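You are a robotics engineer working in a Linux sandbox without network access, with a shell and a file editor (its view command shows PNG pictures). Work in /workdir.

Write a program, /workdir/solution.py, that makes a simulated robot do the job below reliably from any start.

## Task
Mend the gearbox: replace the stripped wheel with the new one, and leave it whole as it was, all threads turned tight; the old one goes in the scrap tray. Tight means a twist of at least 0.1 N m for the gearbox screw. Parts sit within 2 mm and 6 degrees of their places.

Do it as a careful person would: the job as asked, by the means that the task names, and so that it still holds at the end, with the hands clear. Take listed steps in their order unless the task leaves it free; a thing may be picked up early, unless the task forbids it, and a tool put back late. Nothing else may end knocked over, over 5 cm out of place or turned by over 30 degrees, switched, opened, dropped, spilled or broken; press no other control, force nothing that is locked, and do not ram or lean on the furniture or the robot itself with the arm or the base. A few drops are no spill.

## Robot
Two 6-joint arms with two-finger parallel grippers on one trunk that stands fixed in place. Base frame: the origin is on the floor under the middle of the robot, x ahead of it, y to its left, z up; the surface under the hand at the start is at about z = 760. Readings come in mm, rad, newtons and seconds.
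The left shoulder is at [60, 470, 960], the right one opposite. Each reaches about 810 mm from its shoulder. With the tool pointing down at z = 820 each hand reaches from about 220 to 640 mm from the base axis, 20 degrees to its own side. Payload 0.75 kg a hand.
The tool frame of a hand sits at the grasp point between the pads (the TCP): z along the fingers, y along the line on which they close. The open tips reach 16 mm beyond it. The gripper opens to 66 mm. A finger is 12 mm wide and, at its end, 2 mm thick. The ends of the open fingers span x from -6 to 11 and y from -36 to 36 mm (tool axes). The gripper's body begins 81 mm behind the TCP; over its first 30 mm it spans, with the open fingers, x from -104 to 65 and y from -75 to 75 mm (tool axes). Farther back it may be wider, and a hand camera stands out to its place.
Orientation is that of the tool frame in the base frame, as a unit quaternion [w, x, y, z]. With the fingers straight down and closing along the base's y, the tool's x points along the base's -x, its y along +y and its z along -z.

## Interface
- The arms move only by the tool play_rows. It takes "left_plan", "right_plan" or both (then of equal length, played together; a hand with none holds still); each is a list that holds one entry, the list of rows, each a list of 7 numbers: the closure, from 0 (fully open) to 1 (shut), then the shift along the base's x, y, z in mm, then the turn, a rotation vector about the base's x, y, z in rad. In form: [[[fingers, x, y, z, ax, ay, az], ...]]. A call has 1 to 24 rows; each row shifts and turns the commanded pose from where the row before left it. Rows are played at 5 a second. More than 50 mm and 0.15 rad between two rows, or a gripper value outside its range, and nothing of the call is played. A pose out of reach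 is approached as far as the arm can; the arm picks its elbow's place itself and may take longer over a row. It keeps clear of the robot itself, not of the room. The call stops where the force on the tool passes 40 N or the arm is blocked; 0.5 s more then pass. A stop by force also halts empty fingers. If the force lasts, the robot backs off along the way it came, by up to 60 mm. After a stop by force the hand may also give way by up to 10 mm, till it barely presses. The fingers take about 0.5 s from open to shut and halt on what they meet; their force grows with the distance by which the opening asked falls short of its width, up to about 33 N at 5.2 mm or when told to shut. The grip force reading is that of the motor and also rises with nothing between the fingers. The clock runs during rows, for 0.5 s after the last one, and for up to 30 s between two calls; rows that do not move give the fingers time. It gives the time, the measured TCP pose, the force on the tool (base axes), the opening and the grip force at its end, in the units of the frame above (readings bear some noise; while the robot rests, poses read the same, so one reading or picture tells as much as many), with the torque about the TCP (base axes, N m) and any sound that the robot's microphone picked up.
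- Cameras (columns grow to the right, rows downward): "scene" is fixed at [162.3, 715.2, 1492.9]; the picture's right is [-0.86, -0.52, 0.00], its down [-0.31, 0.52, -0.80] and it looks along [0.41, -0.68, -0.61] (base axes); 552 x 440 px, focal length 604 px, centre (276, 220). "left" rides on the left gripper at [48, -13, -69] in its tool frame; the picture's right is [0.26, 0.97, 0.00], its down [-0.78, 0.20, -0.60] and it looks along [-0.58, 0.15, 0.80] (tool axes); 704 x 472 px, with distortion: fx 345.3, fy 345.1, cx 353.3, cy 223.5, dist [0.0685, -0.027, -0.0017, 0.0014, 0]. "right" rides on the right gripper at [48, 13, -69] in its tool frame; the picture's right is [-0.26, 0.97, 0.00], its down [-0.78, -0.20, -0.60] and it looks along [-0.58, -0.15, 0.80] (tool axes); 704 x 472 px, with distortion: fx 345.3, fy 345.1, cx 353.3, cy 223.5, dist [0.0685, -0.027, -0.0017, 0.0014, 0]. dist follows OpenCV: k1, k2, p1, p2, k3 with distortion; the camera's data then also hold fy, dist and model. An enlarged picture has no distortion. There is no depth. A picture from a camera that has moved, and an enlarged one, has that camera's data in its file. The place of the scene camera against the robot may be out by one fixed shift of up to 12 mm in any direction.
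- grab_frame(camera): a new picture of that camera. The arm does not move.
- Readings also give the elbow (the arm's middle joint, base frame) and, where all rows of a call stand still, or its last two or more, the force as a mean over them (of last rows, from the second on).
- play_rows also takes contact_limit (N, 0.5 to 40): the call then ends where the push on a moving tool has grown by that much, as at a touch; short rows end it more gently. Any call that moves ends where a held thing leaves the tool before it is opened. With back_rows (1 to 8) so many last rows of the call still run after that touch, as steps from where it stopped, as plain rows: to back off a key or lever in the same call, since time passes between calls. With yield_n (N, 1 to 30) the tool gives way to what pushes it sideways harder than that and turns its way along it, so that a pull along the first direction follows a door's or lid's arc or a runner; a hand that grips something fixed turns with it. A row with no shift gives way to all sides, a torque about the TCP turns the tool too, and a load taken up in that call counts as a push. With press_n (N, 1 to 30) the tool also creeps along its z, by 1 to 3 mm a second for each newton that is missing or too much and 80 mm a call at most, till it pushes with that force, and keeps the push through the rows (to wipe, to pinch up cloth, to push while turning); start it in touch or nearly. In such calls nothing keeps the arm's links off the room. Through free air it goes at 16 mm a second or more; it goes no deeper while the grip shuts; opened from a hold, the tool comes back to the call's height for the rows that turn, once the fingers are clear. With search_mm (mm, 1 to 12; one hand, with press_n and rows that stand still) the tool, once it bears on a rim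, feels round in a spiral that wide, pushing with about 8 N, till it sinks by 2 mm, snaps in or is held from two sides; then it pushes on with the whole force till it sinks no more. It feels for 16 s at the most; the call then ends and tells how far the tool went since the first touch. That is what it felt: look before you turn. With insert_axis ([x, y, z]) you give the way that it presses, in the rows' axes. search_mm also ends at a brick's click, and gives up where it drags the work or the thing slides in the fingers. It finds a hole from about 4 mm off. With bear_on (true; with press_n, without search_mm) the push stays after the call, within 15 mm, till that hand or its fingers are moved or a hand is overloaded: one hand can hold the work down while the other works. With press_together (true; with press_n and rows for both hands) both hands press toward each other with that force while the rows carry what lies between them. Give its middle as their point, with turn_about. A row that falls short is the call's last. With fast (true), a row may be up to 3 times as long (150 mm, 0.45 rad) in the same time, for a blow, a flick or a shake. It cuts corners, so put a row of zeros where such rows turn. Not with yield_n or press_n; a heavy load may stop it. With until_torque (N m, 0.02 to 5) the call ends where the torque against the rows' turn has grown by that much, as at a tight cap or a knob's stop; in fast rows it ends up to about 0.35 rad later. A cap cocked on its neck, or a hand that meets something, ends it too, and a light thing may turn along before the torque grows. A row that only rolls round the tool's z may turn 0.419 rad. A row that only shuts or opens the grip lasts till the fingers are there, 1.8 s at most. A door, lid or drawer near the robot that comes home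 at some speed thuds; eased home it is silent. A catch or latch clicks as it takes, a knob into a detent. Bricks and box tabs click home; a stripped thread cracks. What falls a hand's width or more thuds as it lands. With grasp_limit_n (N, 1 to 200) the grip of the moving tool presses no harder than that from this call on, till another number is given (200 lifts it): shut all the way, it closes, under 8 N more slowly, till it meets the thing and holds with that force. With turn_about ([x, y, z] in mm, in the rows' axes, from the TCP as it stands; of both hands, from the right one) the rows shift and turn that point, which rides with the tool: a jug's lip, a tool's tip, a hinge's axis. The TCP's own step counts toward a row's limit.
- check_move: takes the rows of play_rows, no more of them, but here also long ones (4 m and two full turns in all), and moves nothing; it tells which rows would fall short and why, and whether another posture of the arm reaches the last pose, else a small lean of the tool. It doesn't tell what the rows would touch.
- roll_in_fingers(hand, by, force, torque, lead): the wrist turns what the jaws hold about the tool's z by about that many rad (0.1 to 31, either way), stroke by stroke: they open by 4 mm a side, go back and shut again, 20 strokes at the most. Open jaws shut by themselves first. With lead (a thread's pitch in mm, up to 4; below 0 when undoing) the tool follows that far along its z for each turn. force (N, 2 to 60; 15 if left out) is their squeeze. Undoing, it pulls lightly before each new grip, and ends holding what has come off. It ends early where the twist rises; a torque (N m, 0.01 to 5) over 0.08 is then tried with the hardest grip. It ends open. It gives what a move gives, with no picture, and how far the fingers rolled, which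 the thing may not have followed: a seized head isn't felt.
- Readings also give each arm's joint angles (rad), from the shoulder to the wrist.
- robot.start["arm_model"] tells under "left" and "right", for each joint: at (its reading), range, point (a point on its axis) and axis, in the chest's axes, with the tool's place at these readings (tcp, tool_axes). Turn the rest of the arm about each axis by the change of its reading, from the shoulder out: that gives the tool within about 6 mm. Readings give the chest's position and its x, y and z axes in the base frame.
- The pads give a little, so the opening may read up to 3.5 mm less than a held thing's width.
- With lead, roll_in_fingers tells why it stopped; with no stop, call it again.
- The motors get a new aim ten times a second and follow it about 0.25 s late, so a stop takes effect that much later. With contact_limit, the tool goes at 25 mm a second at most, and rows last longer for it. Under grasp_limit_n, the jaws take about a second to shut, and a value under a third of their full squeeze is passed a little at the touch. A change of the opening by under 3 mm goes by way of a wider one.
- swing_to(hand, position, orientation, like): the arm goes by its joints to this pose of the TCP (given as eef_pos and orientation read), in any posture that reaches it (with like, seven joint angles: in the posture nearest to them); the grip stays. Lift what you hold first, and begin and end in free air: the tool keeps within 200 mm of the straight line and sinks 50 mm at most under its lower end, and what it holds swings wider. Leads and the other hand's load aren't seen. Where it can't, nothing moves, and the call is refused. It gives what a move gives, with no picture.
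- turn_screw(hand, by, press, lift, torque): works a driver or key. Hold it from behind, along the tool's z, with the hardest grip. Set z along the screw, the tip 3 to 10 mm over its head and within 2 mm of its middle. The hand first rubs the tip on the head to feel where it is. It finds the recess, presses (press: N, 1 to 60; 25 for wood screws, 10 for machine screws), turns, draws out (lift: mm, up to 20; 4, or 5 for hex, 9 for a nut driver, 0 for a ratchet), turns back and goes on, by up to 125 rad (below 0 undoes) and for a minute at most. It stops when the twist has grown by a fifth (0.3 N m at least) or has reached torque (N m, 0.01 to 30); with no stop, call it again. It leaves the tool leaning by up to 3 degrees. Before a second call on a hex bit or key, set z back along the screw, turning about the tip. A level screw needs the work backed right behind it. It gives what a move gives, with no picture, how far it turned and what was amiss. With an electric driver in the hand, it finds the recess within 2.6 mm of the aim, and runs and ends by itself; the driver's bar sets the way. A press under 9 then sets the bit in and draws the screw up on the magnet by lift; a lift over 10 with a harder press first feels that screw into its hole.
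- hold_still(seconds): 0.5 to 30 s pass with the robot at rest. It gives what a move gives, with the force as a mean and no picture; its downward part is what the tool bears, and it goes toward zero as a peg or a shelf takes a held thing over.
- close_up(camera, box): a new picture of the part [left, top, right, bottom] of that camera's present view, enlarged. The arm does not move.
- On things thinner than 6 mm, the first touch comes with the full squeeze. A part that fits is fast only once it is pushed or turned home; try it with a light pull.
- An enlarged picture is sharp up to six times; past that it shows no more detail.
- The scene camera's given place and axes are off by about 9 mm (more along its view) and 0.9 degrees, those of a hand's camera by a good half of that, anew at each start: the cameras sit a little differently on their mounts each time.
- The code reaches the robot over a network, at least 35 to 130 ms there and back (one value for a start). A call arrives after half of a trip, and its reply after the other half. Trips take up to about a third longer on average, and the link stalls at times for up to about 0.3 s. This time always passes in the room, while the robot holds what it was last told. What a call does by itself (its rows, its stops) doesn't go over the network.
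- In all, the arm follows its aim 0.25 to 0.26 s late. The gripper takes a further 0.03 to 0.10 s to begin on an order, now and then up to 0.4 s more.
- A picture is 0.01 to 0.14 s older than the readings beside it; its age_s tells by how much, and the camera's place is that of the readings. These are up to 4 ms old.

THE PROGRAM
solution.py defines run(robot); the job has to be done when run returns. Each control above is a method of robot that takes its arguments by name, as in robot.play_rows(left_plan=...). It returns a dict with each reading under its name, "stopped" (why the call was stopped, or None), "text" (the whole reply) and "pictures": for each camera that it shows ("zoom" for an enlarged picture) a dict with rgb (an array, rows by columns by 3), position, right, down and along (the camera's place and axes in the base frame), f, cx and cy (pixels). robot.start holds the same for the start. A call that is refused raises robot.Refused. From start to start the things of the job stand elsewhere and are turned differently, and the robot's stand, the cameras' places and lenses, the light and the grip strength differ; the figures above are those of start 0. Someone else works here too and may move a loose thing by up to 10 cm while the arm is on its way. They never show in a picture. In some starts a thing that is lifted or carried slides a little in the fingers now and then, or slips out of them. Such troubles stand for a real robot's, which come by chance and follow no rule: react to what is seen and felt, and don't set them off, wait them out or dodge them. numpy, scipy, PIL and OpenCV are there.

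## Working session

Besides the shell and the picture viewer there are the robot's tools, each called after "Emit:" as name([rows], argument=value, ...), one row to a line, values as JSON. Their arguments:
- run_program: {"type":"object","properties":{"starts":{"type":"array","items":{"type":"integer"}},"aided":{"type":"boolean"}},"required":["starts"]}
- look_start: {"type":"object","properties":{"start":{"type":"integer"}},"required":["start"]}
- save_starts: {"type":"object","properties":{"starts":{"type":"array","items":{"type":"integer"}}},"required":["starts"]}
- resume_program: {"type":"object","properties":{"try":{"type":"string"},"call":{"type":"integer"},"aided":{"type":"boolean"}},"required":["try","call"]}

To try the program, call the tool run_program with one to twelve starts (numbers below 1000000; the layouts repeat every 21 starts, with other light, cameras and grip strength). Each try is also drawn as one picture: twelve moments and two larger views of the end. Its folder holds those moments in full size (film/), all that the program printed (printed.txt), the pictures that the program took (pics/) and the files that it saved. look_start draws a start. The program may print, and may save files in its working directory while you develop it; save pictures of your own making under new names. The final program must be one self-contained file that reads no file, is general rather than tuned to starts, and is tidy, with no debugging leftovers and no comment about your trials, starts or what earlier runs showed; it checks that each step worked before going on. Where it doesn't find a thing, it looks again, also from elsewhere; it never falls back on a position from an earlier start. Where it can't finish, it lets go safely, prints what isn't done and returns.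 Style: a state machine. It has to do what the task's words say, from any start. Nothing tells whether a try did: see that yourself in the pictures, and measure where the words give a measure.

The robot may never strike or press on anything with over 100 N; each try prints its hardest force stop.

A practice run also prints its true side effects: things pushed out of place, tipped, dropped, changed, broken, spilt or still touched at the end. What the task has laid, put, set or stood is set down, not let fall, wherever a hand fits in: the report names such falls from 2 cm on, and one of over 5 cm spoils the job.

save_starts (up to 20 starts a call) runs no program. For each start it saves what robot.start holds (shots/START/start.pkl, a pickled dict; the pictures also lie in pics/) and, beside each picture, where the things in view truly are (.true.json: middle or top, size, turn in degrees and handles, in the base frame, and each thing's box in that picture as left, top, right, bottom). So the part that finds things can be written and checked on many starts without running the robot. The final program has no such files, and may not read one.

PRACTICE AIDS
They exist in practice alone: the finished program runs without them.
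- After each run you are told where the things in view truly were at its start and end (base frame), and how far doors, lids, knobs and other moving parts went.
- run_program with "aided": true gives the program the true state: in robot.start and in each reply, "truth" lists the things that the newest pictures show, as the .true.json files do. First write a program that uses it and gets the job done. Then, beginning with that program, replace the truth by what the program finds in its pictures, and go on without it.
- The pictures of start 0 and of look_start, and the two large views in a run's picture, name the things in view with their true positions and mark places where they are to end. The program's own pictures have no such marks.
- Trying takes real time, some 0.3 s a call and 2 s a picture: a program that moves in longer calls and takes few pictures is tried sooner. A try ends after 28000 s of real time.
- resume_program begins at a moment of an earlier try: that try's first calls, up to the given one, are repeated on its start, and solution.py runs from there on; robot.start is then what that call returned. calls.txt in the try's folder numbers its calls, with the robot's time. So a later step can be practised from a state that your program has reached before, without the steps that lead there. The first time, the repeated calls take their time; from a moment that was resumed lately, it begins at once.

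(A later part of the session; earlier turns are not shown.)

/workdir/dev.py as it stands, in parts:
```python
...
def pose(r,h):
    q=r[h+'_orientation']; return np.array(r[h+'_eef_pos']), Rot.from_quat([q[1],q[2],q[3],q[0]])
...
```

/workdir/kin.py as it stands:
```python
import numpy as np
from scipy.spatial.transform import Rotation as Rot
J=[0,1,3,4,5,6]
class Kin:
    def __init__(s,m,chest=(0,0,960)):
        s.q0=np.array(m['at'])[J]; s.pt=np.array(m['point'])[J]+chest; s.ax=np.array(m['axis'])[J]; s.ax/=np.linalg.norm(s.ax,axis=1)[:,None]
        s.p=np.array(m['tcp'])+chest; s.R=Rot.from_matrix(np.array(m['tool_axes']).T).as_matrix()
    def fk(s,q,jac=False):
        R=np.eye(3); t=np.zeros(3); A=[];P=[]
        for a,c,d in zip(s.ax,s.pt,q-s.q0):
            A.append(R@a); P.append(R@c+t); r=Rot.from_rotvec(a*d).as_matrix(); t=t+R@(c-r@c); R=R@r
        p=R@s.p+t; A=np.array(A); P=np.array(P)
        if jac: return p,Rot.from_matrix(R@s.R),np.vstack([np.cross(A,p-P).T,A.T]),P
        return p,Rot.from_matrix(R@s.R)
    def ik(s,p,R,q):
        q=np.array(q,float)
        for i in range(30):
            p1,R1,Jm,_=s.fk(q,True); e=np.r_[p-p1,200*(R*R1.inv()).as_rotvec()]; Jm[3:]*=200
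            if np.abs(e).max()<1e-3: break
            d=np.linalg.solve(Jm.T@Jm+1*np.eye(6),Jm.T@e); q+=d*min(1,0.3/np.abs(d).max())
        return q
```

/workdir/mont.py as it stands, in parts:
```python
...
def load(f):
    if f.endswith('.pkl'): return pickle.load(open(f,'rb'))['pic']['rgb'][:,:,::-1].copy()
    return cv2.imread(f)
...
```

```bash
cd /workdir; cat > fr3.py <<'E'
from dev import *
from kin import *
import sys
f=lambda a:' '.join('%5.1f'%x for x in a)
for d,h in (('007_start1','right'),('007_start3','left')):
    am,log=pickle.load(open('runs/'+d+'/log.pkl','rb')); k=Kin(am[h]); prev=None; print(d,h)
    for tag,qc,r in log[:27]:
        q=np.array(r[h+'_joint angles'])[J]; p=pose(r,h)[0]
        if prev: print('dc',f((qc[h]-prev[0])*1000),'| dq',f((q-prev[1])*1000),'| lag',f((qc[h]-q)*1000),'| dp',f(p-prev[2]),'| fk-p',f(k.fk(q)[0]-p),'| F',f(r[h+'_wrist_force']))
        prev=(qc[h],q,p)
E
python3 fr3.py
```

```text
007_start1 right
dc   0.0   0.0   0.0  -0.0   0.0  -0.0 | dq   0.0   0.0   2.0   0.0  -1.0   0.0 | lag   0.2   5.2   1.1 -17.0  -6.8   7.9 | dp  -0.1  -0.2  -0.6 | fk-p  -0.2   0.1  -0.0 | F   1.0   2.1   2.7
dc   4.0  -4.0   6.0   8.0  -8.0   8.0 | dq   0.0   0.0   8.0   4.0  -7.0   2.0 | lag   4.2   1.2  -0.9 -13.0  -7.8  13.9 | dp  -1.4  -0.3  -1.8 | fk-p  -0.2   0.1  -0.4 | F   1.8   0.9   1.7
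dc   4.0  -4.0   6.0   8.0  -8.0   8.0 | dq  -2.0   0.0  11.0  14.0 -13.0   0.0 | lag  10.2  -2.8  -5.9 -19.0  -2.8  21.9 | dp  -2.7   0.8  -3.1 | fk-p   0.6  -0.3  -0.1 | F   4.3   4.6  -0.7
dc   4.0  -4.0   6.0   8.0  -8.0   8.0 | dq   2.0   0.0   3.0   5.0  -3.0   8.0 | lag  12.2  -6.8  -2.9 -16.0  -7.8  21.9 | dp  -0.8   0.7  -0.4 | fk-p  -0.1  -0.1  -0.5 | F   4.8   2.1  -1.2
dc   4.0  -4.0   6.0   8.0  -8.0   8.0 | dq   5.0   0.0   9.0   7.0 -12.0   7.0 | lag  11.2 -10.8  -5.9 -15.0  -3.8  22.9 | dp  -2.9   2.1  -2.4 | fk-p   0.0  -0.2  -0.4 | F   8.4   6.4  -1.2
dc   4.0  -4.0   6.0   8.0  -8.0   8.0 | dq   5.0  -2.0   5.0   5.0  -7.0  11.0 | lag  10.2 -12.8  -4.9 -12.0  -4.8  19.9 | dp  -2.5   1.8  -0.9 | fk-p   0.3  -0.0   0.1 | F   7.9   6.5  -2.0
dc   1.0  -1.0   1.5   2.0  -2.0   2.0 | dq   0.0  -2.0   4.0   7.0  -2.0   2.0 | lag  11.2 -11.8  -7.4 -17.0  -4.8  19.9 | dp  -0.6   0.8   0.1 | fk-p  -0.5  -0.5  -0.2 | F   7.2   6.7  -1.9
dc   1.0  -1.0   1.5   2.0  -2.0   2.0 | dq   0.0   0.0   0.0   0.0   0.0   3.0 | lag  12.2 -12.8  -5.9 -15.0  -6.8  18.9 | dp  -0.1   0.0   0.1 | fk-p  -0.4  -0.5  -0.3 | F   7.4   6.6  -1.6
dc   0.5  -0.5   0.8   1.0  -1.0   1.0 | dq   0.0   0.0   0.0   0.0  -2.0   0.0 | lag  12.7 -13.3  -5.1 -14.0  -5.8  19.9 | dp  -0.1   0.0   0.0 | fk-p   0.0  -0.2  -0.3 | F   7.7   6.4  -2.0
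dc   0.5  -0.5   0.8   1.0  -1.0   1.0 | dq   0.0  -2.0   0.0   0.0   0.0   0.0 | lag  13.2 -11.8  -4.4 -13.0  -6.8  20.9 | dp  -0.3   0.1   0.8 | fk-p   0.5  -0.2  -0.2 | F   7.0   6.5  -3.6
dc  -3.0   3.0  -4.5  -6.0   6.0  -6.0 | dq   0.0  -5.0   5.0   2.0  -2.0   0.0 | lag  10.2  -3.8 -13.9 -21.0   1.2  14.9 | dp  -0.8  -0.4   0.5 | fk-p   0.4  -0.2   0.1 | F   3.5   4.3  -2.7
dc  -3.0   3.0  -4.5  -6.0   6.0  -6.0 | dq   0.0   0.0   0.0  -3.0   4.0  -2.0 | lag   7.2  -0.8 -18.4 -24.0   3.2  10.9 | dp  -0.3  -1.2   0.0 | fk-p   0.4   0.1   0.1 | F  -0.9   0.1  -2.1
dc  -3.0   3.0  -4.5  -6.0   6.0  -6.0 | dq   0.0   0.0   0.0 -11.0   7.0  -1.0 | lag   4.2   2.2 -22.9 -19.0   2.2   5.9 | dp   0.6  -2.0   0.0 | fk-p   0.1  -0.2  -0.0 | F  -3.6  -2.5  -1.9
dc  -3.0   3.0  -4.5  -6.0   6.0  -6.0 | dq   0.0   0.0  -7.0  -2.0   9.0  -9.0 | lag   1.2   5.2 -20.4 -23.0  -0.8   8.9 | dp   1.2   0.2   2.0 | fk-p  -0.5  -0.3  -0.2 | F  -6.6  -4.2  -1.1
dc  -3.0   3.0  -4.5  -6.0   6.0  -6.0 | dq  -8.0   0.0  -2.0  -1.0   0.0 -14.0 | lag   6.2   8.2 -22.9 -28.0   5.2  16.9 | dp   2.3  -2.3   0.1 | fk-p   0.2  -0.0   0.2 | F  -4.3  -2.5  -0.2
dc  -3.0   3.0  -4.5  -6.0   6.0  -6.0 | dq   0.0   0.0  -2.0 -14.0   5.0   0.0 | lag   3.2  11.2 -25.4 -20.0   6.2  10.9 | dp   1.5  -2.4   0.5 | fk-p   0.2   0.4   0.2 | F  -6.4  -4.9   0.1
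dc  -3.0   3.0  -4.5  -6.0   6.0  -6.0 | dq  -4.0   2.0  -8.0  -6.0  10.0  -7.0 | lag   4.2  12.2 -21.9 -20.0   2.2  11.9 | dp   2.0  -0.8   1.5 | fk-p   0.4  -0.4  -0.1 | F  -8.5  -5.1  -0.6
dc  -2.0   2.0  -3.0  -4.0   4.0  -4.0 | dq   0.0   3.0  -2.0  -3.0   0.0  -2.0 | lag   2.2  11.2 -22.9 -21.0   6.2   9.9 | dp   0.9  -0.6  -1.4 | fk-p   0.2   0.1   0.6 | F  -6.9  -5.6  -0.6
dc  -2.0   2.0  -3.0  -4.0   4.0  -4.0 | dq  -2.0   2.0  -4.0  -4.0   7.0  -7.0 | lag   2.2  11.2 -21.9 -21.0   3.2  12.9 | dp   0.8  -1.3   0.5 | fk-p   0.3   0.1   0.3 | F  -7.5  -6.1   0.2
dc  -2.0   2.0  -3.0  -4.0   4.0  -4.0 | dq  -3.0   2.0  -5.0  -3.0   7.0  -2.0 | lag   3.2  11.2 -19.9 -22.0   0.2  10.9 | dp   1.8  -1.5   0.6 | fk-p  -0.1   0.4   0.1 | F  -6.9  -5.4  -0.8
dc  -1.0   1.0  -1.5  -2.0   2.0  -2.0 | dq  -2.0   2.0  -2.0  -4.0   2.0  -7.0 | lag   4.2  10.2 -19.4 -20.0   0.2  15.9 | dp   0.6  -0.7  -0.7 | fk-p   0.4   0.0   0.5 | F  -7.6  -5.9  -0.4
dc  -1.0   1.0  -1.5  -2.0   2.0  -2.0 | dq   0.0   1.0   0.0   0.0   0.0   0.0 | lag   3.2  10.2 -20.9 -22.0   2.2  13.9 | dp   0.1   0.0   0.1 | fk-p   0.2  -0.0  -0.0 | F  -6.0  -6.2  -0.8
dc  -0.5   0.5  -0.8  -1.0   1.0  -1.0 | dq   0.0   0.0   0.0   0.0   0.0   0.0 | lag   2.7  10.7 -21.6 -23.0   3.2  12.9 | dp   0.2   0.1   0.1 | fk-p   0.0  -0.1  -0.1 | F  -6.4  -4.9  -0.5
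dc  -0.5   0.5  -0.8  -1.0   1.0  -1.0 | dq  -1.0   0.0  -1.0   0.0   2.0  -1.0 | lag   3.2  11.2 -21.4 -24.0   2.2  12.9 | dp   0.5  -0.8  -0.1 | fk-p  -0.2   0.3   0.2 | F  -7.0  -5.8  -0.8
dc   0.0   0.0   0.0   0.0   0.0   0.0 | dq   0.0   0.0   0.0   0.0   0.0   0.0 | lag   3.2  11.2 -21.4 -24.0   2.2  12.9 | dp   0.1   0.0   0.1 | fk-p  -0.3   0.3   0.1 | F  -6.7  -5.5   0.0
dc   0.0   0.0   0.0   0.0   0.0   0.0 | dq   0.0   0.0   0.0   0.0   0.0   0.0 | lag   3.2  11.2 -21.4 -24.0   2.2  12.9 | dp   0.2   0.1   0.1 | fk-p  -0.5   0.2   0.0 | F  -7.3  -4.9  -0.7
007_start3 left
dc   0.0   0.0   0.0   0.0   0.0  -0.0 | dq   0.0   0.0   0.0   0.0   0.0   0.0 | lag   3.2  24.7 -60.8 -12.0  21.5   0.5 | dp   0.5  -0.3   0.0 | fk-p  -0.1   0.1   0.4 | F -14.6  11.4  -0.2
dc   4.0  -4.0   6.0   8.0  -8.0   8.0 | dq   0.0   0.0  -2.0   9.0  -4.0   0.0 | lag   7.2  20.7 -52.8 -13.0  17.5   8.5 | dp  -1.0  -1.8  -0.1 | fk-p   0.7  -0.3   1.1 | F -12.3  11.7  -0.7
dc   4.0  -4.0   6.0   8.0  -8.0   8.0 | dq   0.0   2.0  -5.0   9.0  -7.0   6.0 | lag  11.2  14.7 -41.8 -14.0  16.5  10.5 | dp   1.2  -3.2   0.7 | fk-p   0.2   0.0   0.8 | F  -1.0   1.5   0.6
dc   4.0  -4.0   6.0   8.0  -8.0   8.0 | dq   2.0   2.0   0.0   8.0  -3.0  10.0 | lag  13.2   8.7 -35.8 -14.0  11.5   8.5 | dp  -1.3  -2.7  -0.1 | fk-p   0.1   0.4  -0.2 | F  -6.2   6.5  -0.1
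dc   4.0  -4.0   6.0   8.0  -8.0   8.0 | dq   9.0  -2.0   2.0   0.0  -9.0   7.0 | lag   8.2   6.7 -31.8  -6.0  12.5   9.5 | dp  -1.7  -4.2   0.0 | fk-p  -0.4  -0.3   0.4 | F   1.8  -1.1   0.0
dc   4.0  -4.0   6.0   8.0  -8.0   8.0 | dq   3.0   0.0   7.0   9.0 -12.0  12.0 | lag   9.2   2.7 -32.8  -7.0  16.5   5.5 | dp  -1.9  -3.5  -1.0 | fk-p  -0.3   0.1  -0.6 | F   9.8  -7.0   1.1
dc   1.0  -1.0   1.5   2.0  -2.0   2.0 | dq   2.0   0.0  -2.0   9.0   2.0   2.0 | lag   8.2   1.7 -29.3 -14.0  12.5   5.5 | dp  -1.9  -1.9  -0.2 | fk-p  -0.2  -0.2   0.3 | F  -0.4   0.2  -0.8
dc   1.0  -1.0   1.5   2.0  -2.0   2.0 | dq   0.0   0.0   2.0   0.0   0.0   0.0 | lag   9.2   0.7 -29.8 -12.0  10.5   7.5 | dp  -0.2   0.0   0.0 | fk-p  -0.4   0.1  -0.3 | F   5.9  -3.5   0.4
dc   0.5  -0.5   0.7   1.0  -1.0   1.0 | dq   0.0  -2.0  12.0   0.0 -13.0   0.0 | lag   9.7   2.2 -41.1 -11.0  22.5   8.5 | dp  -0.6   0.2  -2.9 | fk-p   0.1  -0.0   0.1 | F  12.5  -9.6  -0.2
dc   0.5  -0.5   0.8   1.0  -1.0   1.0 | dq   0.0   0.0   0.0   0.0   0.0   0.0 | lag  10.2   1.7 -40.3 -10.0  21.5   9.5 | dp  -0.1  -0.1   0.0 | fk-p   0.2   0.1   0.1 | F   8.7  -7.1  -0.3
dc  -3.0   3.0  -4.5  -6.0   6.0  -6.0 | dq   0.0   0.0   0.0   0.0   0.0   0.0 | lag   7.2   4.7 -44.8 -16.0  27.5   3.5 | dp  -0.2  -0.3   0.0 | fk-p   0.4   0.4   0.1 | F   6.3  -4.8   0.3
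dc  -3.0   3.0  -4.5  -6.0   6.0  -6.0 | dq   0.0   2.0  -2.0  -5.0  11.0  -2.0 | lag   4.2   5.7 -47.3 -17.0  22.5  -0.5 | dp  -0.6   2.1  -0.5 | fk-p   0.2   0.3   0.0 | F  -5.4   4.4  -1.9
dc  -3.0   3.0  -4.5  -6.0   6.0  -6.0 | dq   0.0   0.0 -17.0  -6.0  21.0  -9.0 | lag   1.2   8.7 -34.8 -17.0   7.5   2.5 | dp   0.7   0.6   4.7 | fk-p   0.2   0.6   0.3 | F  -9.9   9.0  -0.1
dc  -3.0   3.0  -4.5  -6.0   6.0  -6.0 | dq  -2.0   2.0  -2.0  -7.0   2.0  -1.0 | lag   0.2   9.7 -37.3 -16.0  11.5  -2.5 | dp   1.3   1.9   0.1 | fk-p   0.4   0.7  -0.4 | F -13.5   9.6  -0.5
dc  -3.0   3.0  -4.5  -6.0   6.0  -6.0 | dq  -3.0   0.0  -2.0  -5.0   3.0 -11.0 | lag   0.2  12.7 -39.8 -17.0  14.5   2.5 | dp   2.0   3.0   0.0 | fk-p   0.1  -0.2   0.2 | F -14.1  11.7  -0.2
dc  -3.0   3.0  -4.5  -6.0   6.0  -6.0 | dq  -4.0   0.0   0.0  -5.0   2.0  -3.0 | lag   1.2  15.7 -44.3 -18.0  18.5  -0.5 | dp   2.0   2.4   0.2 | fk-p  -0.0   0.1  -0.1 | F -13.7  10.8  -0.1
dc  -3.0   3.0  -4.5  -6.0   6.0  -6.0 | dq  -1.0   5.0  -8.0  -5.0  12.0  -2.0 | lag  -0.8  13.7 -40.8 -19.0  12.5  -4.5 | dp   0.4   2.4  -0.7 | fk-p  -0.2  -0.5   0.1 | F -15.2  11.8  -0.6
dc  -2.0   2.0  -3.0  -4.0   4.0  -4.0 | dq  -2.0   0.0   0.0  -6.0   2.0  -9.0 | lag  -0.8  15.7 -43.8 -17.0  14.5   0.5 | dp   1.1   1.2   0.4 | fk-p  -0.1   0.4  -0.3 | F -14.8  10.5  -0.6
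dc  -2.0   2.0  -3.0  -4.0   4.0  -4.0 | dq   0.0   0.0   0.0  -5.0  -4.0  -1.0 | lag  -2.8  17.7 -46.8 -16.0  22.5  -2.5 | dp   1.1   1.0  -0.1 | fk-p   0.0  -0.4  -0.2 | F  -1.8  -0.1   1.5
dc  -2.0   2.0  -3.0  -4.0   4.0  -4.0 | dq  -2.0   5.0  -7.0  -7.0  13.0  -2.0 | lag  -2.8  14.7 -42.8 -13.0  13.5  -4.5 | dp   0.6   2.3  -1.1 | fk-p  -0.0   0.2   0.1 | F -15.2  12.6  -0.5
dc  -1.0   1.0  -1.5  -2.0   2.0  -2.0 | dq  -2.0   0.0   0.0   0.0   0.0  -2.0 | lag  -1.8  15.7 -44.3 -15.0  15.5  -4.5 | dp   0.5   0.8  -0.1 | fk-p   0.2   0.3   0.2 | F  -9.1   6.0   0.7
dc  -1.0   1.0  -1.5  -2.0   2.0  -2.0 | dq  -3.0   0.0   0.0   0.0   0.0  -3.0 | lag   0.2  16.7 -45.8 -17.0  17.5  -3.5 | dp   1.2   1.1   0.1 | fk-p   0.1   0.5   0.1 | F -10.1   8.3   0.0
dc  -0.5   0.5  -0.8  -1.0   1.0  -1.0 | dq  -2.0   0.0   1.0   0.0  -4.0  -2.0 | lag   1.7  17.2 -47.6 -18.0  22.5  -2.5 | dp   1.1   0.6   0.0 | fk-p   0.1   0.4  -0.2 | F   1.5  -1.7   0.7
dc  -0.5   0.5  -0.7  -1.0   1.0  -1.0 | dq   0.0   4.0  -7.0  -5.0  11.0  -5.0 | lag   1.2  13.7 -41.3 -14.0  12.5   1.5 | dp   0.0   1.7  -0.2 | fk-p   0.0   0.1  -0.1 | F -14.4  11.6   0.0
dc   0.0   0.0   0.0   0.0   0.0   0.0 | dq   0.0   0.0  -1.0   0.0   1.0   0.0 | lag   1.2  13.7 -40.3 -14.0  11.5   1.5 | dp   0.2   0.1   0.1 | fk-p  -0.1  -0.1   0.1 | F -15.1  11.9  -0.5
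dc   0.0   0.0   0.0   0.0   0.0   0.0 | dq   0.0   0.0  -2.0   0.0   0.0   0.0 | lag   1.2  13.7 -38.3 -14.0  11.5   1.5 | dp   0.1   0.0   0.1 | fk-p   0.1  -0.4   0.5 | F -12.6  10.2  -0.3
```

```bash
cd /workdir; ls; wc -l *.py; cat dev.py; cat kin.py
```

```text
__pycache__
ba0.py
ba1.py
ba2.py
ba3.pkl
ba3.py
ba4.pkl
ba4.py
dev.py
fing0.py
fr1.py
fr2.py
fr3.py
geo.py
kin.py
kin1.py
lab0.py
mont.py
pics
poses0.pkl
poses1.pkl
runs
shots
solution.py
start0
v
   43 ba0.py
   19 ba1.py
  110 ba2.py
   77 ba3.py
   80 ba4.py
   37 dev.py
   25 fing0.py
   11 fr1.py
   13 fr2.py
   10 fr3.py
   26 geo.py
   21 kin.py
   31 kin1.py
    9 lab0.py
   16 mont.py
   27 solution.py
  555 total
import numpy as np, pickle, time
from scipy.spatial.transform import Rotation as Rot
D=Rot.from_matrix([[-1,0,0],[0,1,0],[0,0,-1]])
def rz(d): return Rot.from_euler('z',d,degrees=True)
def ry(d): return Rot.from_euler('y',d,degrees=True)
def rx(d): return Rot.from_euler('x',d,degrees=True)
def pose(r,h):
    q=r[h+'_orientation']; return np.array(r[h+'_eef_pos']), Rot.from_quat([q[1],q[2],q[3],q[0]])
class Dev:
    def __init__(s,robot):
        s.robot=robot; s.r=robot.start; s.g={'left':0,'right':0}; s.n=0
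    def rows(s,h,rows,**k):
        s.r=s.robot.play_rows(**{h+'_plan':[[list(map(float,x)) for x in rows]]},**k)
        if s.r['stopped']: print('STOPPED',s.r['stopped'])
        return s.r
    def go(s,h,p,R,g=None,quiet=False,**k):
        if g is not None: s.g[h]=g
        g=s.g[h]
        p0,R0=pose(s.r,h); d=np.array(p)-p0; w=(R*R0.inv()).as_rotvec()
        n=int(max(np.linalg.norm(d)/35,np.linalg.norm(w)/0.12))+1
        s.rows(h,[[g,*(d/n),*(w/n)]]*n,**k)
        p1,R1=pose(s.r,h)
        if not quiet: print('go',h,np.round(p,1),'err',(p1-p).round(1),np.degrees((R1*R.inv()).as_rotvec()).round(2))
    def snap(s,h,box=None,tag=''):
        x=s.robot.grab_frame(camera=h) if box is None else s.robot.close_up(camera=h,box=[int(b) for b in box])
        pic=x['pictures'][h if box is None else 'zoom']
        s.n+=1
        pickle.dump(dict(pic=pic,hand=h,box=box,r={k:v for k,v in s.r.items() if k!='pictures'},truth=x.get('truth'),tag=tag),open(f'snap{s.n:03d}.pkl','wb'))
        return pic
    def campose(s,h):
        p,R=pose(s.r,h); sg=1 if h=='right' else -1
        right=np.array([-0.26*sg,0.97,0]); along=np.array([-0.58,-0.15*sg,0.80]); right/=np.linalg.norm(right); along-=right*(right@along); along/=np.linalg.norm(along)
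        return p+R.apply([48,13*sg,-69]), R*Rot.from_matrix(np.c_[right,np.cross(along,right),along])
    def zoom_at(s,h,P,w=200,tag=''):
        t,R=s.campose(h); c=R.inv().apply(np.array(P)-t); u=353.3+345.3*c[0]/c[2]; v=223.5+345.3*c[1]/c[2]
        hh=w*472/704; u=np.clip(u,w/2,704-w/2); v=np.clip(v,hh/2,472-hh/2)
        return s.snap(h,[u-w/2,v-hh/2,u+w/2,v+hh/2],tag)
import numpy as np
from scipy.spatial.transform import Rotation as Rot
J=[0,1,3,4,5,6]
class Kin:
    def __init__(s,m,chest=(0,0,960)):
        s.q0=np.array(m['at'])[J]; s.pt=np.array(m['point'])[J]+chest; s.ax=np.array(m['axis'])[J]; s.ax/=np.linalg.norm(s.ax,axis=1)[:,None]
        s.p=np.array(m['tcp'])+chest; s.R=Rot.from_matrix(np.array(m['tool_axes']).T).as_matrix()
    def fk(s,q,jac=False):
        R=np.eye(3); t=np.zeros(3); A=[];P=[]
        for a,c,d in zip(s.ax,s.pt,q-s.q0):
            A.append(R@a); P.append(R@c+t); r=Rot.from_rotvec(a*d).as_matrix(); t=t+R@(c-r@c); R=R@r
        p=R@s.p+t; A=np.array(A); P=np.array(P)
        if jac: return p,Rot.from_matrix(R@s.R),np.vstack([np.cross(A,p-P).T,A.T]),P
        return p,Rot.from_matrix(R@s.R)
    def ik(s,p,R,q):
        q=np.array(q,float)
        for i in range(30):
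            p1,R1,Jm,_=s.fk(q,True); e=np.r_[p-p1,200*(R*R1.inv()).as_rotvec()]; Jm[3:]*=200
            if np.abs(e).max()<1e-3: break
            d=np.linalg.solve(Jm.T@Jm+1*np.eye(6),Jm.T@e); q+=d*min(1,0.3/np.abs(d).max())
        return q
```

```bash
cd /workdir; cat ba2.py; cat geo.py; cat mont.py
```

```text
from geo import *
import glob,sys
from scipy.ndimage import gaussian_filter1d
from scipy.sparse import lil_matrix
CAM={'left':(np.array([48.03,-11.84,-69.97]),np.array([[0.2582,0.9661,-0.0017],[-0.7751,0.2061,-0.5973],[-0.5767,0.1555,0.802]])),
     'right':(np.array([47.74,13.27,-68.72]),np.array([[-0.2539,0.9672,-0.0021],[-0.7758,-0.205,-0.5968],[-0.5776,-0.1499,0.8024]]))}
M=dict(Bx=40,By=-20,Bw=260,Bl=640,p1x=-45,p1y=-175,p2x=-45,p2y=-130,pz=784.5,pr=8,ph=3.2,rpx=105,rpy=120,rpz=782,rpr=9,
       b1a=184,b2a=99.5,bR=54,bz=782,bw=16,bd=11,m1x=16,m2x=92,my=-125,mz=794,mw=30,md=10,ex=54,ey=-181.5,ew=20,ed=10,
       dz=824,dr=40,kz=841,kr=12,fz=813.5,fr=45,er=8.5,sz=819,sr=4,sR=55,sa=55)
def circ(x,y,z,r,n):
    a=np.arange(n)*2*np.pi/n; N=np.c_[np.cos(a),np.sin(a),0*a]; return np.array([x,y,z])+r*N,N
def rect(x,y,z,dx,dy,ang,n,m=0.7):
    P=[];N=[]; t=np.linspace(-m,m,n)
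    for s in (-1,1):
        P+=[np.c_[s*dx/2+0*t,t*dy/2,0*t],np.c_[t*dx/2,s*dy/2+0*t,0*t]]; N+=[np.tile([s,0,0],(n,1)),np.tile([0,s,0],(n,1))]
    R=Rot.from_euler('z',ang,degrees=True); return R.apply(np.vstack(P))+[x,y,z],R.apply(np.vstack(N).astype(float))
def model(m):
    F={}
    c=lambda a:np.cos(np.radians(a)); s=lambda a:np.sin(np.radians(a))
    F['board']=(*rect(m['Bx'],m['By'],772,m['Bw'],m['Bl'],0,60,0.98),-1)
    for k in ('p1','p2'):
        F[k]=(*circ(m[k+'x'],m[k+'y'],m['pz'],m['pr'],24),1); F[k+'h']=(*circ(m[k+'x'],m[k+'y'],m['pz'],m['ph'],12),-1)
    F['rp']=(*circ(m['rpx'],m['rpy'],m['rpz'],m['rpr'],24),1)
    for k in ('b1','b2'):
        a=m[k+'a']; F[k]=(*rect(m['bR']*c(a),m['bR']*s(a),m['bz'],m['bd'],m['bw'],a,5),1)
    for k in ('m1','m2'): F[k]=(*rect(m[k+'x'],m['my'],m['mz'],m['md'],m['mw'],0,6),1)
    F['me']=(*rect(m['ex'],m['ey'],m['mz'],m['ew'],m['ed'],0,5),1)
    F['dome']=(*circ(0,0,m['dz'],m['dr'],60),0)
    F['knob']=(*circ(0,0,m['kz'],m['kr'],24),0)
    for k,sg in (('A',-1),('B',1)):
        F['s'+k]=(*circ(sg*m['sR']*c(m['sa']),sg*m['sR']*s(m['sa']),m['sz'],m['sr'],16),0)
    return F
def hull_mask(v,pts,mask,grow=3):
    c=v.R.inv().apply(pts-v.t); ok=c[:,2]>5
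    if ok.sum()<3: return
    uv=np.clip(v.proj(pts[ok]),-3000,3000); h=cv2.convexHull(uv.astype(np.int32)); cv2.fillConvexPoly(mask,h,1); cv2.polylines(mask,[h],True,1,2*grow)
def cyl(x,y,z0,z1,r): return np.vstack([circ(x,y,z0,r,20)[0],circ(x,y,z1,r,20)[0]])
def finger_mask(v):
    n=V('runs/006_start0/snap%03d.pkl'%(24 if v.hand=='right' else 1))
    g=cv2.cvtColor(n.bgr,cv2.COLOR_BGR2GRAY); m=cv2.morphologyEx((g<42).astype(np.uint8),cv2.MORPH_OPEN,np.ones((3,3))); m[:110]=0
    m=cv2.dilate(m,np.ones((13,13)))
    if v.d['box'] is None: return m
    H,W=v.rgb.shape[:2]; u,w=np.meshgrid(np.arange(W),np.arange(H)); c=np.c_[((u-v.cx)/v.f).ravel(),((w-v.cy)/v.f).ravel(),np.ones(u.size)]
    uv=n.proj(c*100,Rot.identity(),np.zeros(3)).astype(np.float32).reshape(H,W,2); return cv2.remap(m,uv[...,0],uv[...,1],cv2.INTER_NEAREST)
def masks(v):
    if not hasattr(v,'fm'): v.fm=finger_mask(v)
    low=v.fm.copy(); hull_mask(v,np.vstack([cyl(0,0,772,814,45),cyl(0,0,814,824,40)]),low,1); hull_mask(v,cyl(0,0,824,841,14),low)
    for sg in(-1,1): hull_mask(v,cyl(sg*31.5,sg*45,772,819,10),low)
    a=np.arange(20)*np.pi/10; hull_mask(v,np.vstack([np.c_[54+30*np.cos(a),0*a+y,802+30*np.sin(a)] for y in(-165,-50)]),low,0)
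    hull_mask(v,cyl(-30,-252,772,870,20),low); hull_mask(v,cyl(74,188,772,800,38),low); hull_mask(v,rect(95,-270,798,105,110,0,2,1)[0],low)
    top=v.fm.copy(); hull_mask(v,cyl(0,0,824,841,14),top)
    return low,top
def measure(v,P,N,sign,reach):
    uv=v.proj(P); T=np.cross([0,0,1],N); d=v.proj(P+0.1*T)-uv; d/=np.linalg.norm(d,axis=1)[:,None]+1e-9; n=np.c_[d[:,1],-d[:,0]]
    n*=np.sign(((v.proj(P+0.1*N)-uv)*n).sum(1))[:,None]
    s=np.arange(-reach-2,reach+2.01,0.5); pr=0
    for t in(-1.5,0,1.5):
        q=(uv[:,None]+s[None,:,None]*n[:,None]+t*d[:,None]).astype(np.float32); pr=pr+cv2.remap(v.gray,q[...,0],q[...,1],cv2.INTER_CUBIC)/3
    g=-gaussian_filter1d(pr,1.2,axis=1,order=1)*2
    g=np.where(sign[:,None]==0,np.abs(g),g*sign[:,None]); sc=g[:,4:-4]*np.exp(-0.5*(s[4:-4]/reach)**2); i=sc.argmax(1)+4; k=np.arange(len(i))
    a,b,c=g[k,i-1],g[k,i],g[k,i+1]; ok=(b>=a)&(b>=c)&(b>np.where(sign==0,2.5,5)); off=s[i]+0.25*(a-c)/np.minimum(a-2*b+c,-1e-6)
    return uv+off[:,None]*n,n,ok
def edgels(m):
    F=model(m); return np.vstack([f[0] for f in F.values()]),np.vstack([f[1] for f in F.values()]),np.concatenate([np.full(len(f[0]),f[2]) for f in F.values()]),np.concatenate([[k]*len(f[0]) for k,f in F.items()])
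def observe(v,m,reach):
    P,N,S,K=edgels(m); S=S.copy(); facing=((v.t-P)*N).sum(1)>0
    S[(K=='board')&facing]=1
    low,top=masks(v); uv=v.proj(P); H,W=v.gray.shape; c=v.R.inv().apply(P-v.t)
    vis=(c[:,2]>20)&(uv[:,0]>8)&(uv[:,0]<W-8)&(uv[:,1]>8)&(uv[:,1]<H-8)&(np.hypot(c[:,0],c[:,1])<1.25*c[:,2]); ij=np.clip(uv,0,[W-1,H-1]).astype(int)
    hi=np.isin(K,['dome','sA','sB']); vis&=np.where(K=='knob',v.fm[ij[:,1],ij[:,0]],np.where(hi,top[ij[:,1],ij[:,0]],low[ij[:,1],ij[:,0]]))==0
    vis&=~(np.isin(K,['dome','knob'])&facing); vis&=~np.isin(K,['sA','sB'])
    idx=np.nonzero(vis)[0]
    if len(idx)==0: return idx,np.zeros((0,2)),np.zeros((0,2))
    q,n,ok=measure(v,P[idx],N[idx],S[idx],reach); return idx[ok],q[ok],n[ok]
def prep(v):
    v.gray=cv2.cvtColor(v.bgr,cv2.COLOR_BGR2GRAY).astype(np.float32); v.k0=(v.f,v.fy,v.cx,v.cy,v.dist.copy()); return v
def draw(v,m,obs=None):
    im=(255*(v.bgr/255.)**0.7).astype(np.uint8); P=edgels(m)[0]
    for p in v.proj(P): 
        if abs(p).max()<2000: cv2.circle(im,tuple((p*16).astype(int)),10,(0,0,255),-1,cv2.LINE_AA,4)
    if obs is not None:
        for p in obs[1]: cv2.circle(im,tuple((p*16).astype(int)),12,(0,255,0),-1,cv2.LINE_AA,4)
    cv2.putText(im,v.name[5:],(5,30),0,0.5,(0,255,255)); return im
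def fit_one(v,m,reaches,st=10):
    P=edgels(m)[0]; Ri,ti=v.R,v.t
    for reach in reaches:
        idx,q,n=observe(v,m,reach)
        f=lambda x:np.r_[((v.proj(P[idx],Rot.from_rotvec(x[:3])*Ri,ti+x[3:])-q)*n).sum(1),x[:3]/0.02,x[3:]/st*2]
        x=least_squares(f,np.r_[(v.R*Ri.inv()).as_rotvec(),v.t-ti],loss='cauchy',f_scale=max(reach/4,0.5),x_scale=[.01]*3+[1]*3).x
        v.R=Rot.from_rotvec(x[:3])*Ri; v.t=ti+x[3:]
    r=f(x)[:-6]; return len(r),(np.abs(r)<1).sum()
if __name__=='__main__':
    p0=pickle.load(open('poses0.pkl','rb')); vs=[]
    for i in range(1,29):
        v=prep(V(f'runs/005_start0/snap{i:03d}.pkl')); vs.append(v)
        if i in p0: v.R=Rot.from_rotvec(p0[i][0]); v.t=p0[i][1]
    for i in (13,15,17,19,21,36,38,40,42,45,48): vs.append(prep(V(f'runs/006_start0/snap{i:03d}.pkl')))
    rng=np.random.default_rng(0); out={}
    for v in vs:
        if v.R is v.R0:
            w,t=(np.radians([-1.4,-0.5,2]),np.array([0,-1,7])) if v.hand=='right' else (np.radians([-0.7,-1,3.3]),np.array([-2,-9,0])); best=None
            for k in range(12):
                v.R=Rot.from_rotvec(w+rng.normal(0,0.02,3)*(k>0))*v.R0; v.t=v.t0+t+rng.normal(0,3,3)*(k>0); s=fit_one(v,M,[20,12,8,5,3])
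                if best is None or s[1]>best[0][1]: best=(s,v.R,v.t)
            s,v.R,v.t=best
        else: s=fit_one(v,M,[8,5,3])
        print(v.name,s,np.degrees((v.R*v.R0.inv()).as_rotvec()).round(1),(v.t-v.t0).round(1)); out[v.name]=(v.R.as_rotvec(),v.t)
    pickle.dump(out,open('poses1.pkl','wb'))
    from mont import montage
    montage([draw(v,M,observe(v,M,3)) for v in [vs[i] for i in (2,6,8,11,14,25,27,29,35)]],'v/a.png',3,0.9)
import numpy as np, cv2, pickle
from scipy.spatial.transform import Rotation as Rot
from scipy.optimize import least_squares
class V:
    def __init__(s,f,K0=(405,-10,0)):
        d=pickle.load(open(f,'rb')); p=d['pic']; s.d=d; s.name=f
        s.f=p['f']; s.fy=p.get('fy',p['f']); s.cx=p['cx']; s.cy=p['cy']; s.dist=np.array(p.get('dist',np.zeros(5)),float)
        s.K=np.array([[s.f,0,s.cx],[0,s.fy,s.cy],[0,0,1]])
        s.rgb=p['rgb']; s.bgr=s.rgb[:,:,::-1].copy()
        s.R0=Rot.from_matrix(np.array([p['right'],p['down'],p['along']]).T); s.t0=np.array(p['position'])-K0
        s.R=s.R0; s.t=s.t0.copy(); s.hand=d['hand']
    def proj(s,P,R=None,t=None):
        R=s.R if R is None else R; t=s.t if t is None else t
        c=R.inv().apply(np.asarray(P,float).reshape(-1,3)-t); z=np.maximum(c[:,2],1); x=c[:,0]/z; y=c[:,1]/z
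        r2=np.minimum(x*x+y*y,2.2); k1,k2,p1,p2,k3=s.dist; a=1+k1*r2+k2*r2*r2
        xd=x*a+2*p1*x*y+p2*(r2+2*x*x); yd=y*a+p1*(r2+2*y*y)+2*p2*x*y
        return np.c_[xd*s.f+s.cx,yd*s.fy+s.cy]
    def ray(s,uv):
        n=cv2.undistortPoints(np.array(uv,float).reshape(-1,1,2),s.K,s.dist).reshape(-1,2)
        return s.R.apply(np.c_[n,np.ones(len(n))])
    def back(s,uv,z):
        r=s.ray(uv); return s.t+r*((z-s.t[2])/r[:,2])[:,None]
    def ortho(s,x0,x1,y0,y1,z,res):
        xs=np.arange(x1,x0,-res); ys=np.arange(y1,y0,-res); X,Y=np.meshgrid(xs,ys,indexing='ij')
        uv=s.proj(np.c_[X.ravel(),Y.ravel(),np.full(X.size,z)]).astype(np.float32).reshape(*X.shape,2)
        return cv2.remap(s.bgr,uv[...,0],uv[...,1],cv2.INTER_CUBIC)
import sys,pickle,cv2,numpy as np,glob
def load(f):
    if f.endswith('.pkl'): return pickle.load(open(f,'rb'))['pic']['rgb'][:,:,::-1].copy()
    return cv2.imread(f)
def montage(files,out,cols=3,scale=1,gamma=1):
    ims=[]
    for f in files:
        im=load(f) if isinstance(f,str) else f
        if gamma!=1: im=(255*(im/255.)**gamma).astype(np.uint8)
        im=cv2.resize(im,(int(704*scale),int(472*scale)),interpolation=cv2.INTER_AREA)
        if isinstance(f,str): cv2.putText(im,f.split('/')[-1],(5,16),0,0.5,(0,255,255),1)
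        ims.append(im)
    while len(ims)%cols: ims.append(ims[0]*0)
    cv2.imwrite(out,np.vstack([np.hstack(ims[i:i+cols]) for i in range(0,len(ims),cols)]))
if __name__=='__main__':
    montage(sys.argv[5:],sys.argv[1],int(sys.argv[2]),float(sys.argv[3]),float(sys.argv[4]))
```

View /workdir/start0/pics/000_scene.png

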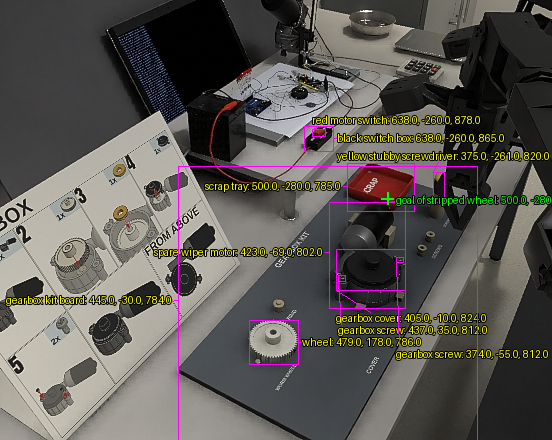

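```bash
cd /workdir; python3 mont.py v/a.png 3 0.8 0.7 runs/005_start0/snap003.pkl runs/005_start0/snap009.pkl runs/005_start0/snap012.pkl runs/005_start0/snap015.pkl runs/006_start0/snap022.pkl runs/006_start0/snap023.pkl runs/006_start0/snap043.pkl runs/006_start0/snap044.pkl runs/006_start0/snap047.pkl; python3 mont.py v/b.png 3 0.8 0.5 runs/006_start0/snap024.pkl runs/006_start0/snap025.pkl runs/006_start0/snap028.pkl runs/006_start0/snap029.pkl runs/006_start0/snap030.pkl runs/006_start0/snap031.pkl runs/006_start0/snap032.pkl runs/006_start0/snap033.pkl runs/006_start0/snap035.pkl; cat shots/0/pics/*scene.true.json | head -c 3000
```

```text
{"time_s": 0.0, "things": [{"name": "wheel", "centre": [479.0, 178.0, 786.0], "size": [73.0, 73.0, 28.0], "yaw": 69.0, "tilt": 0, "foot_top_z": [772.0, 800.0], "box": [249, 320, 298, 364]}, {"name": "gearbox cover", "centre": [405.0, -10.0, 824.0], "size": [127.0, 90.0, 35.0], "yaw": -125.0, "tilt": 0, "foot_top_z": [806.0, 841.0], "box": [336, 249, 405, 290]}, {"name": "gearbox screw", "centre": [437.0, 35.0, 812.0], "size": [11.0, 11.0, 15.0], "yaw": -90.0, "tilt": 0, "foot_top_z": [804.0, 819.0], "box": [338, 275, 345, 281]}, {"name": "gearbox screw", "centre": [374.0, -55.0, 812.0], "size": [11.0, 11.0, 15.0], "yaw": -90.0, "tilt": 0, "foot_top_z": [804.0, 819.0], "box": [396, 257, 403, 262]}, {"name": "scrap", "top": [500.0, -280.0, 776.0], "size": [104.0, 99.0], "yaw": -90.0}, {"name": "yellow stubby screwdriver", "centre": [375.0, -261.0, 820.0], "size": [95.0, 36.0, 33.0], "yaw": 96.0, "tilt": 83, "foot_top_z": [771.0, 869.0], "handles": [[375.0, -265.0, 846.0]], "box": [433, 172, 444, 202]}, {"name": "spare wiper motor", "centre": [423.0, -69.0, 802.0], "size": [229.0, 128.0, 61.0], "yaw": -90.0, "tilt": 0, "foot_top_z":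 [771.0, 833.0], "box": [329, 202, 405, 308]}, {"name": "gearbox kit board", "centre": [445.0, -30.0, 784.0], "size": [640.0, 260.0, 48.0], "yaw": -90.0, "tilt": 0, "foot_top_z": [760.0, 808.0], "box": [178, 166, 477, 440]}, {"name": "scrap tray", "centre": [500.0, -280.0, 785.0], "size": [110.0, 105.0, 26.0], "yaw": -90.0, "tilt": 0, "foot_top_z": [772.0, 798.0], "box": [347, 163, 414, 211]}, {"name": "red motor switch", "centre": [638.0, -260.0, 878.0], "handles": [[638.0, -261.0, 881.0]], "moves": "turns", "axis": [1.0, 0.0, 0.0], "pivot": [638.0, -260.0, 876.0], "now": 12.0, "shut_open": [-12.0, 12.0], "box": [312, 129, 325, 136]}, {"name": "black switch box", "centre": [638.0, -260.0, 865.0], "size": [70.0, 32.0, 20.0], "yaw": -90.0, "tilt": 0, "foot_top_z": [855.0, 875.0], "box": [304, 126, 333, 151]}]}
```

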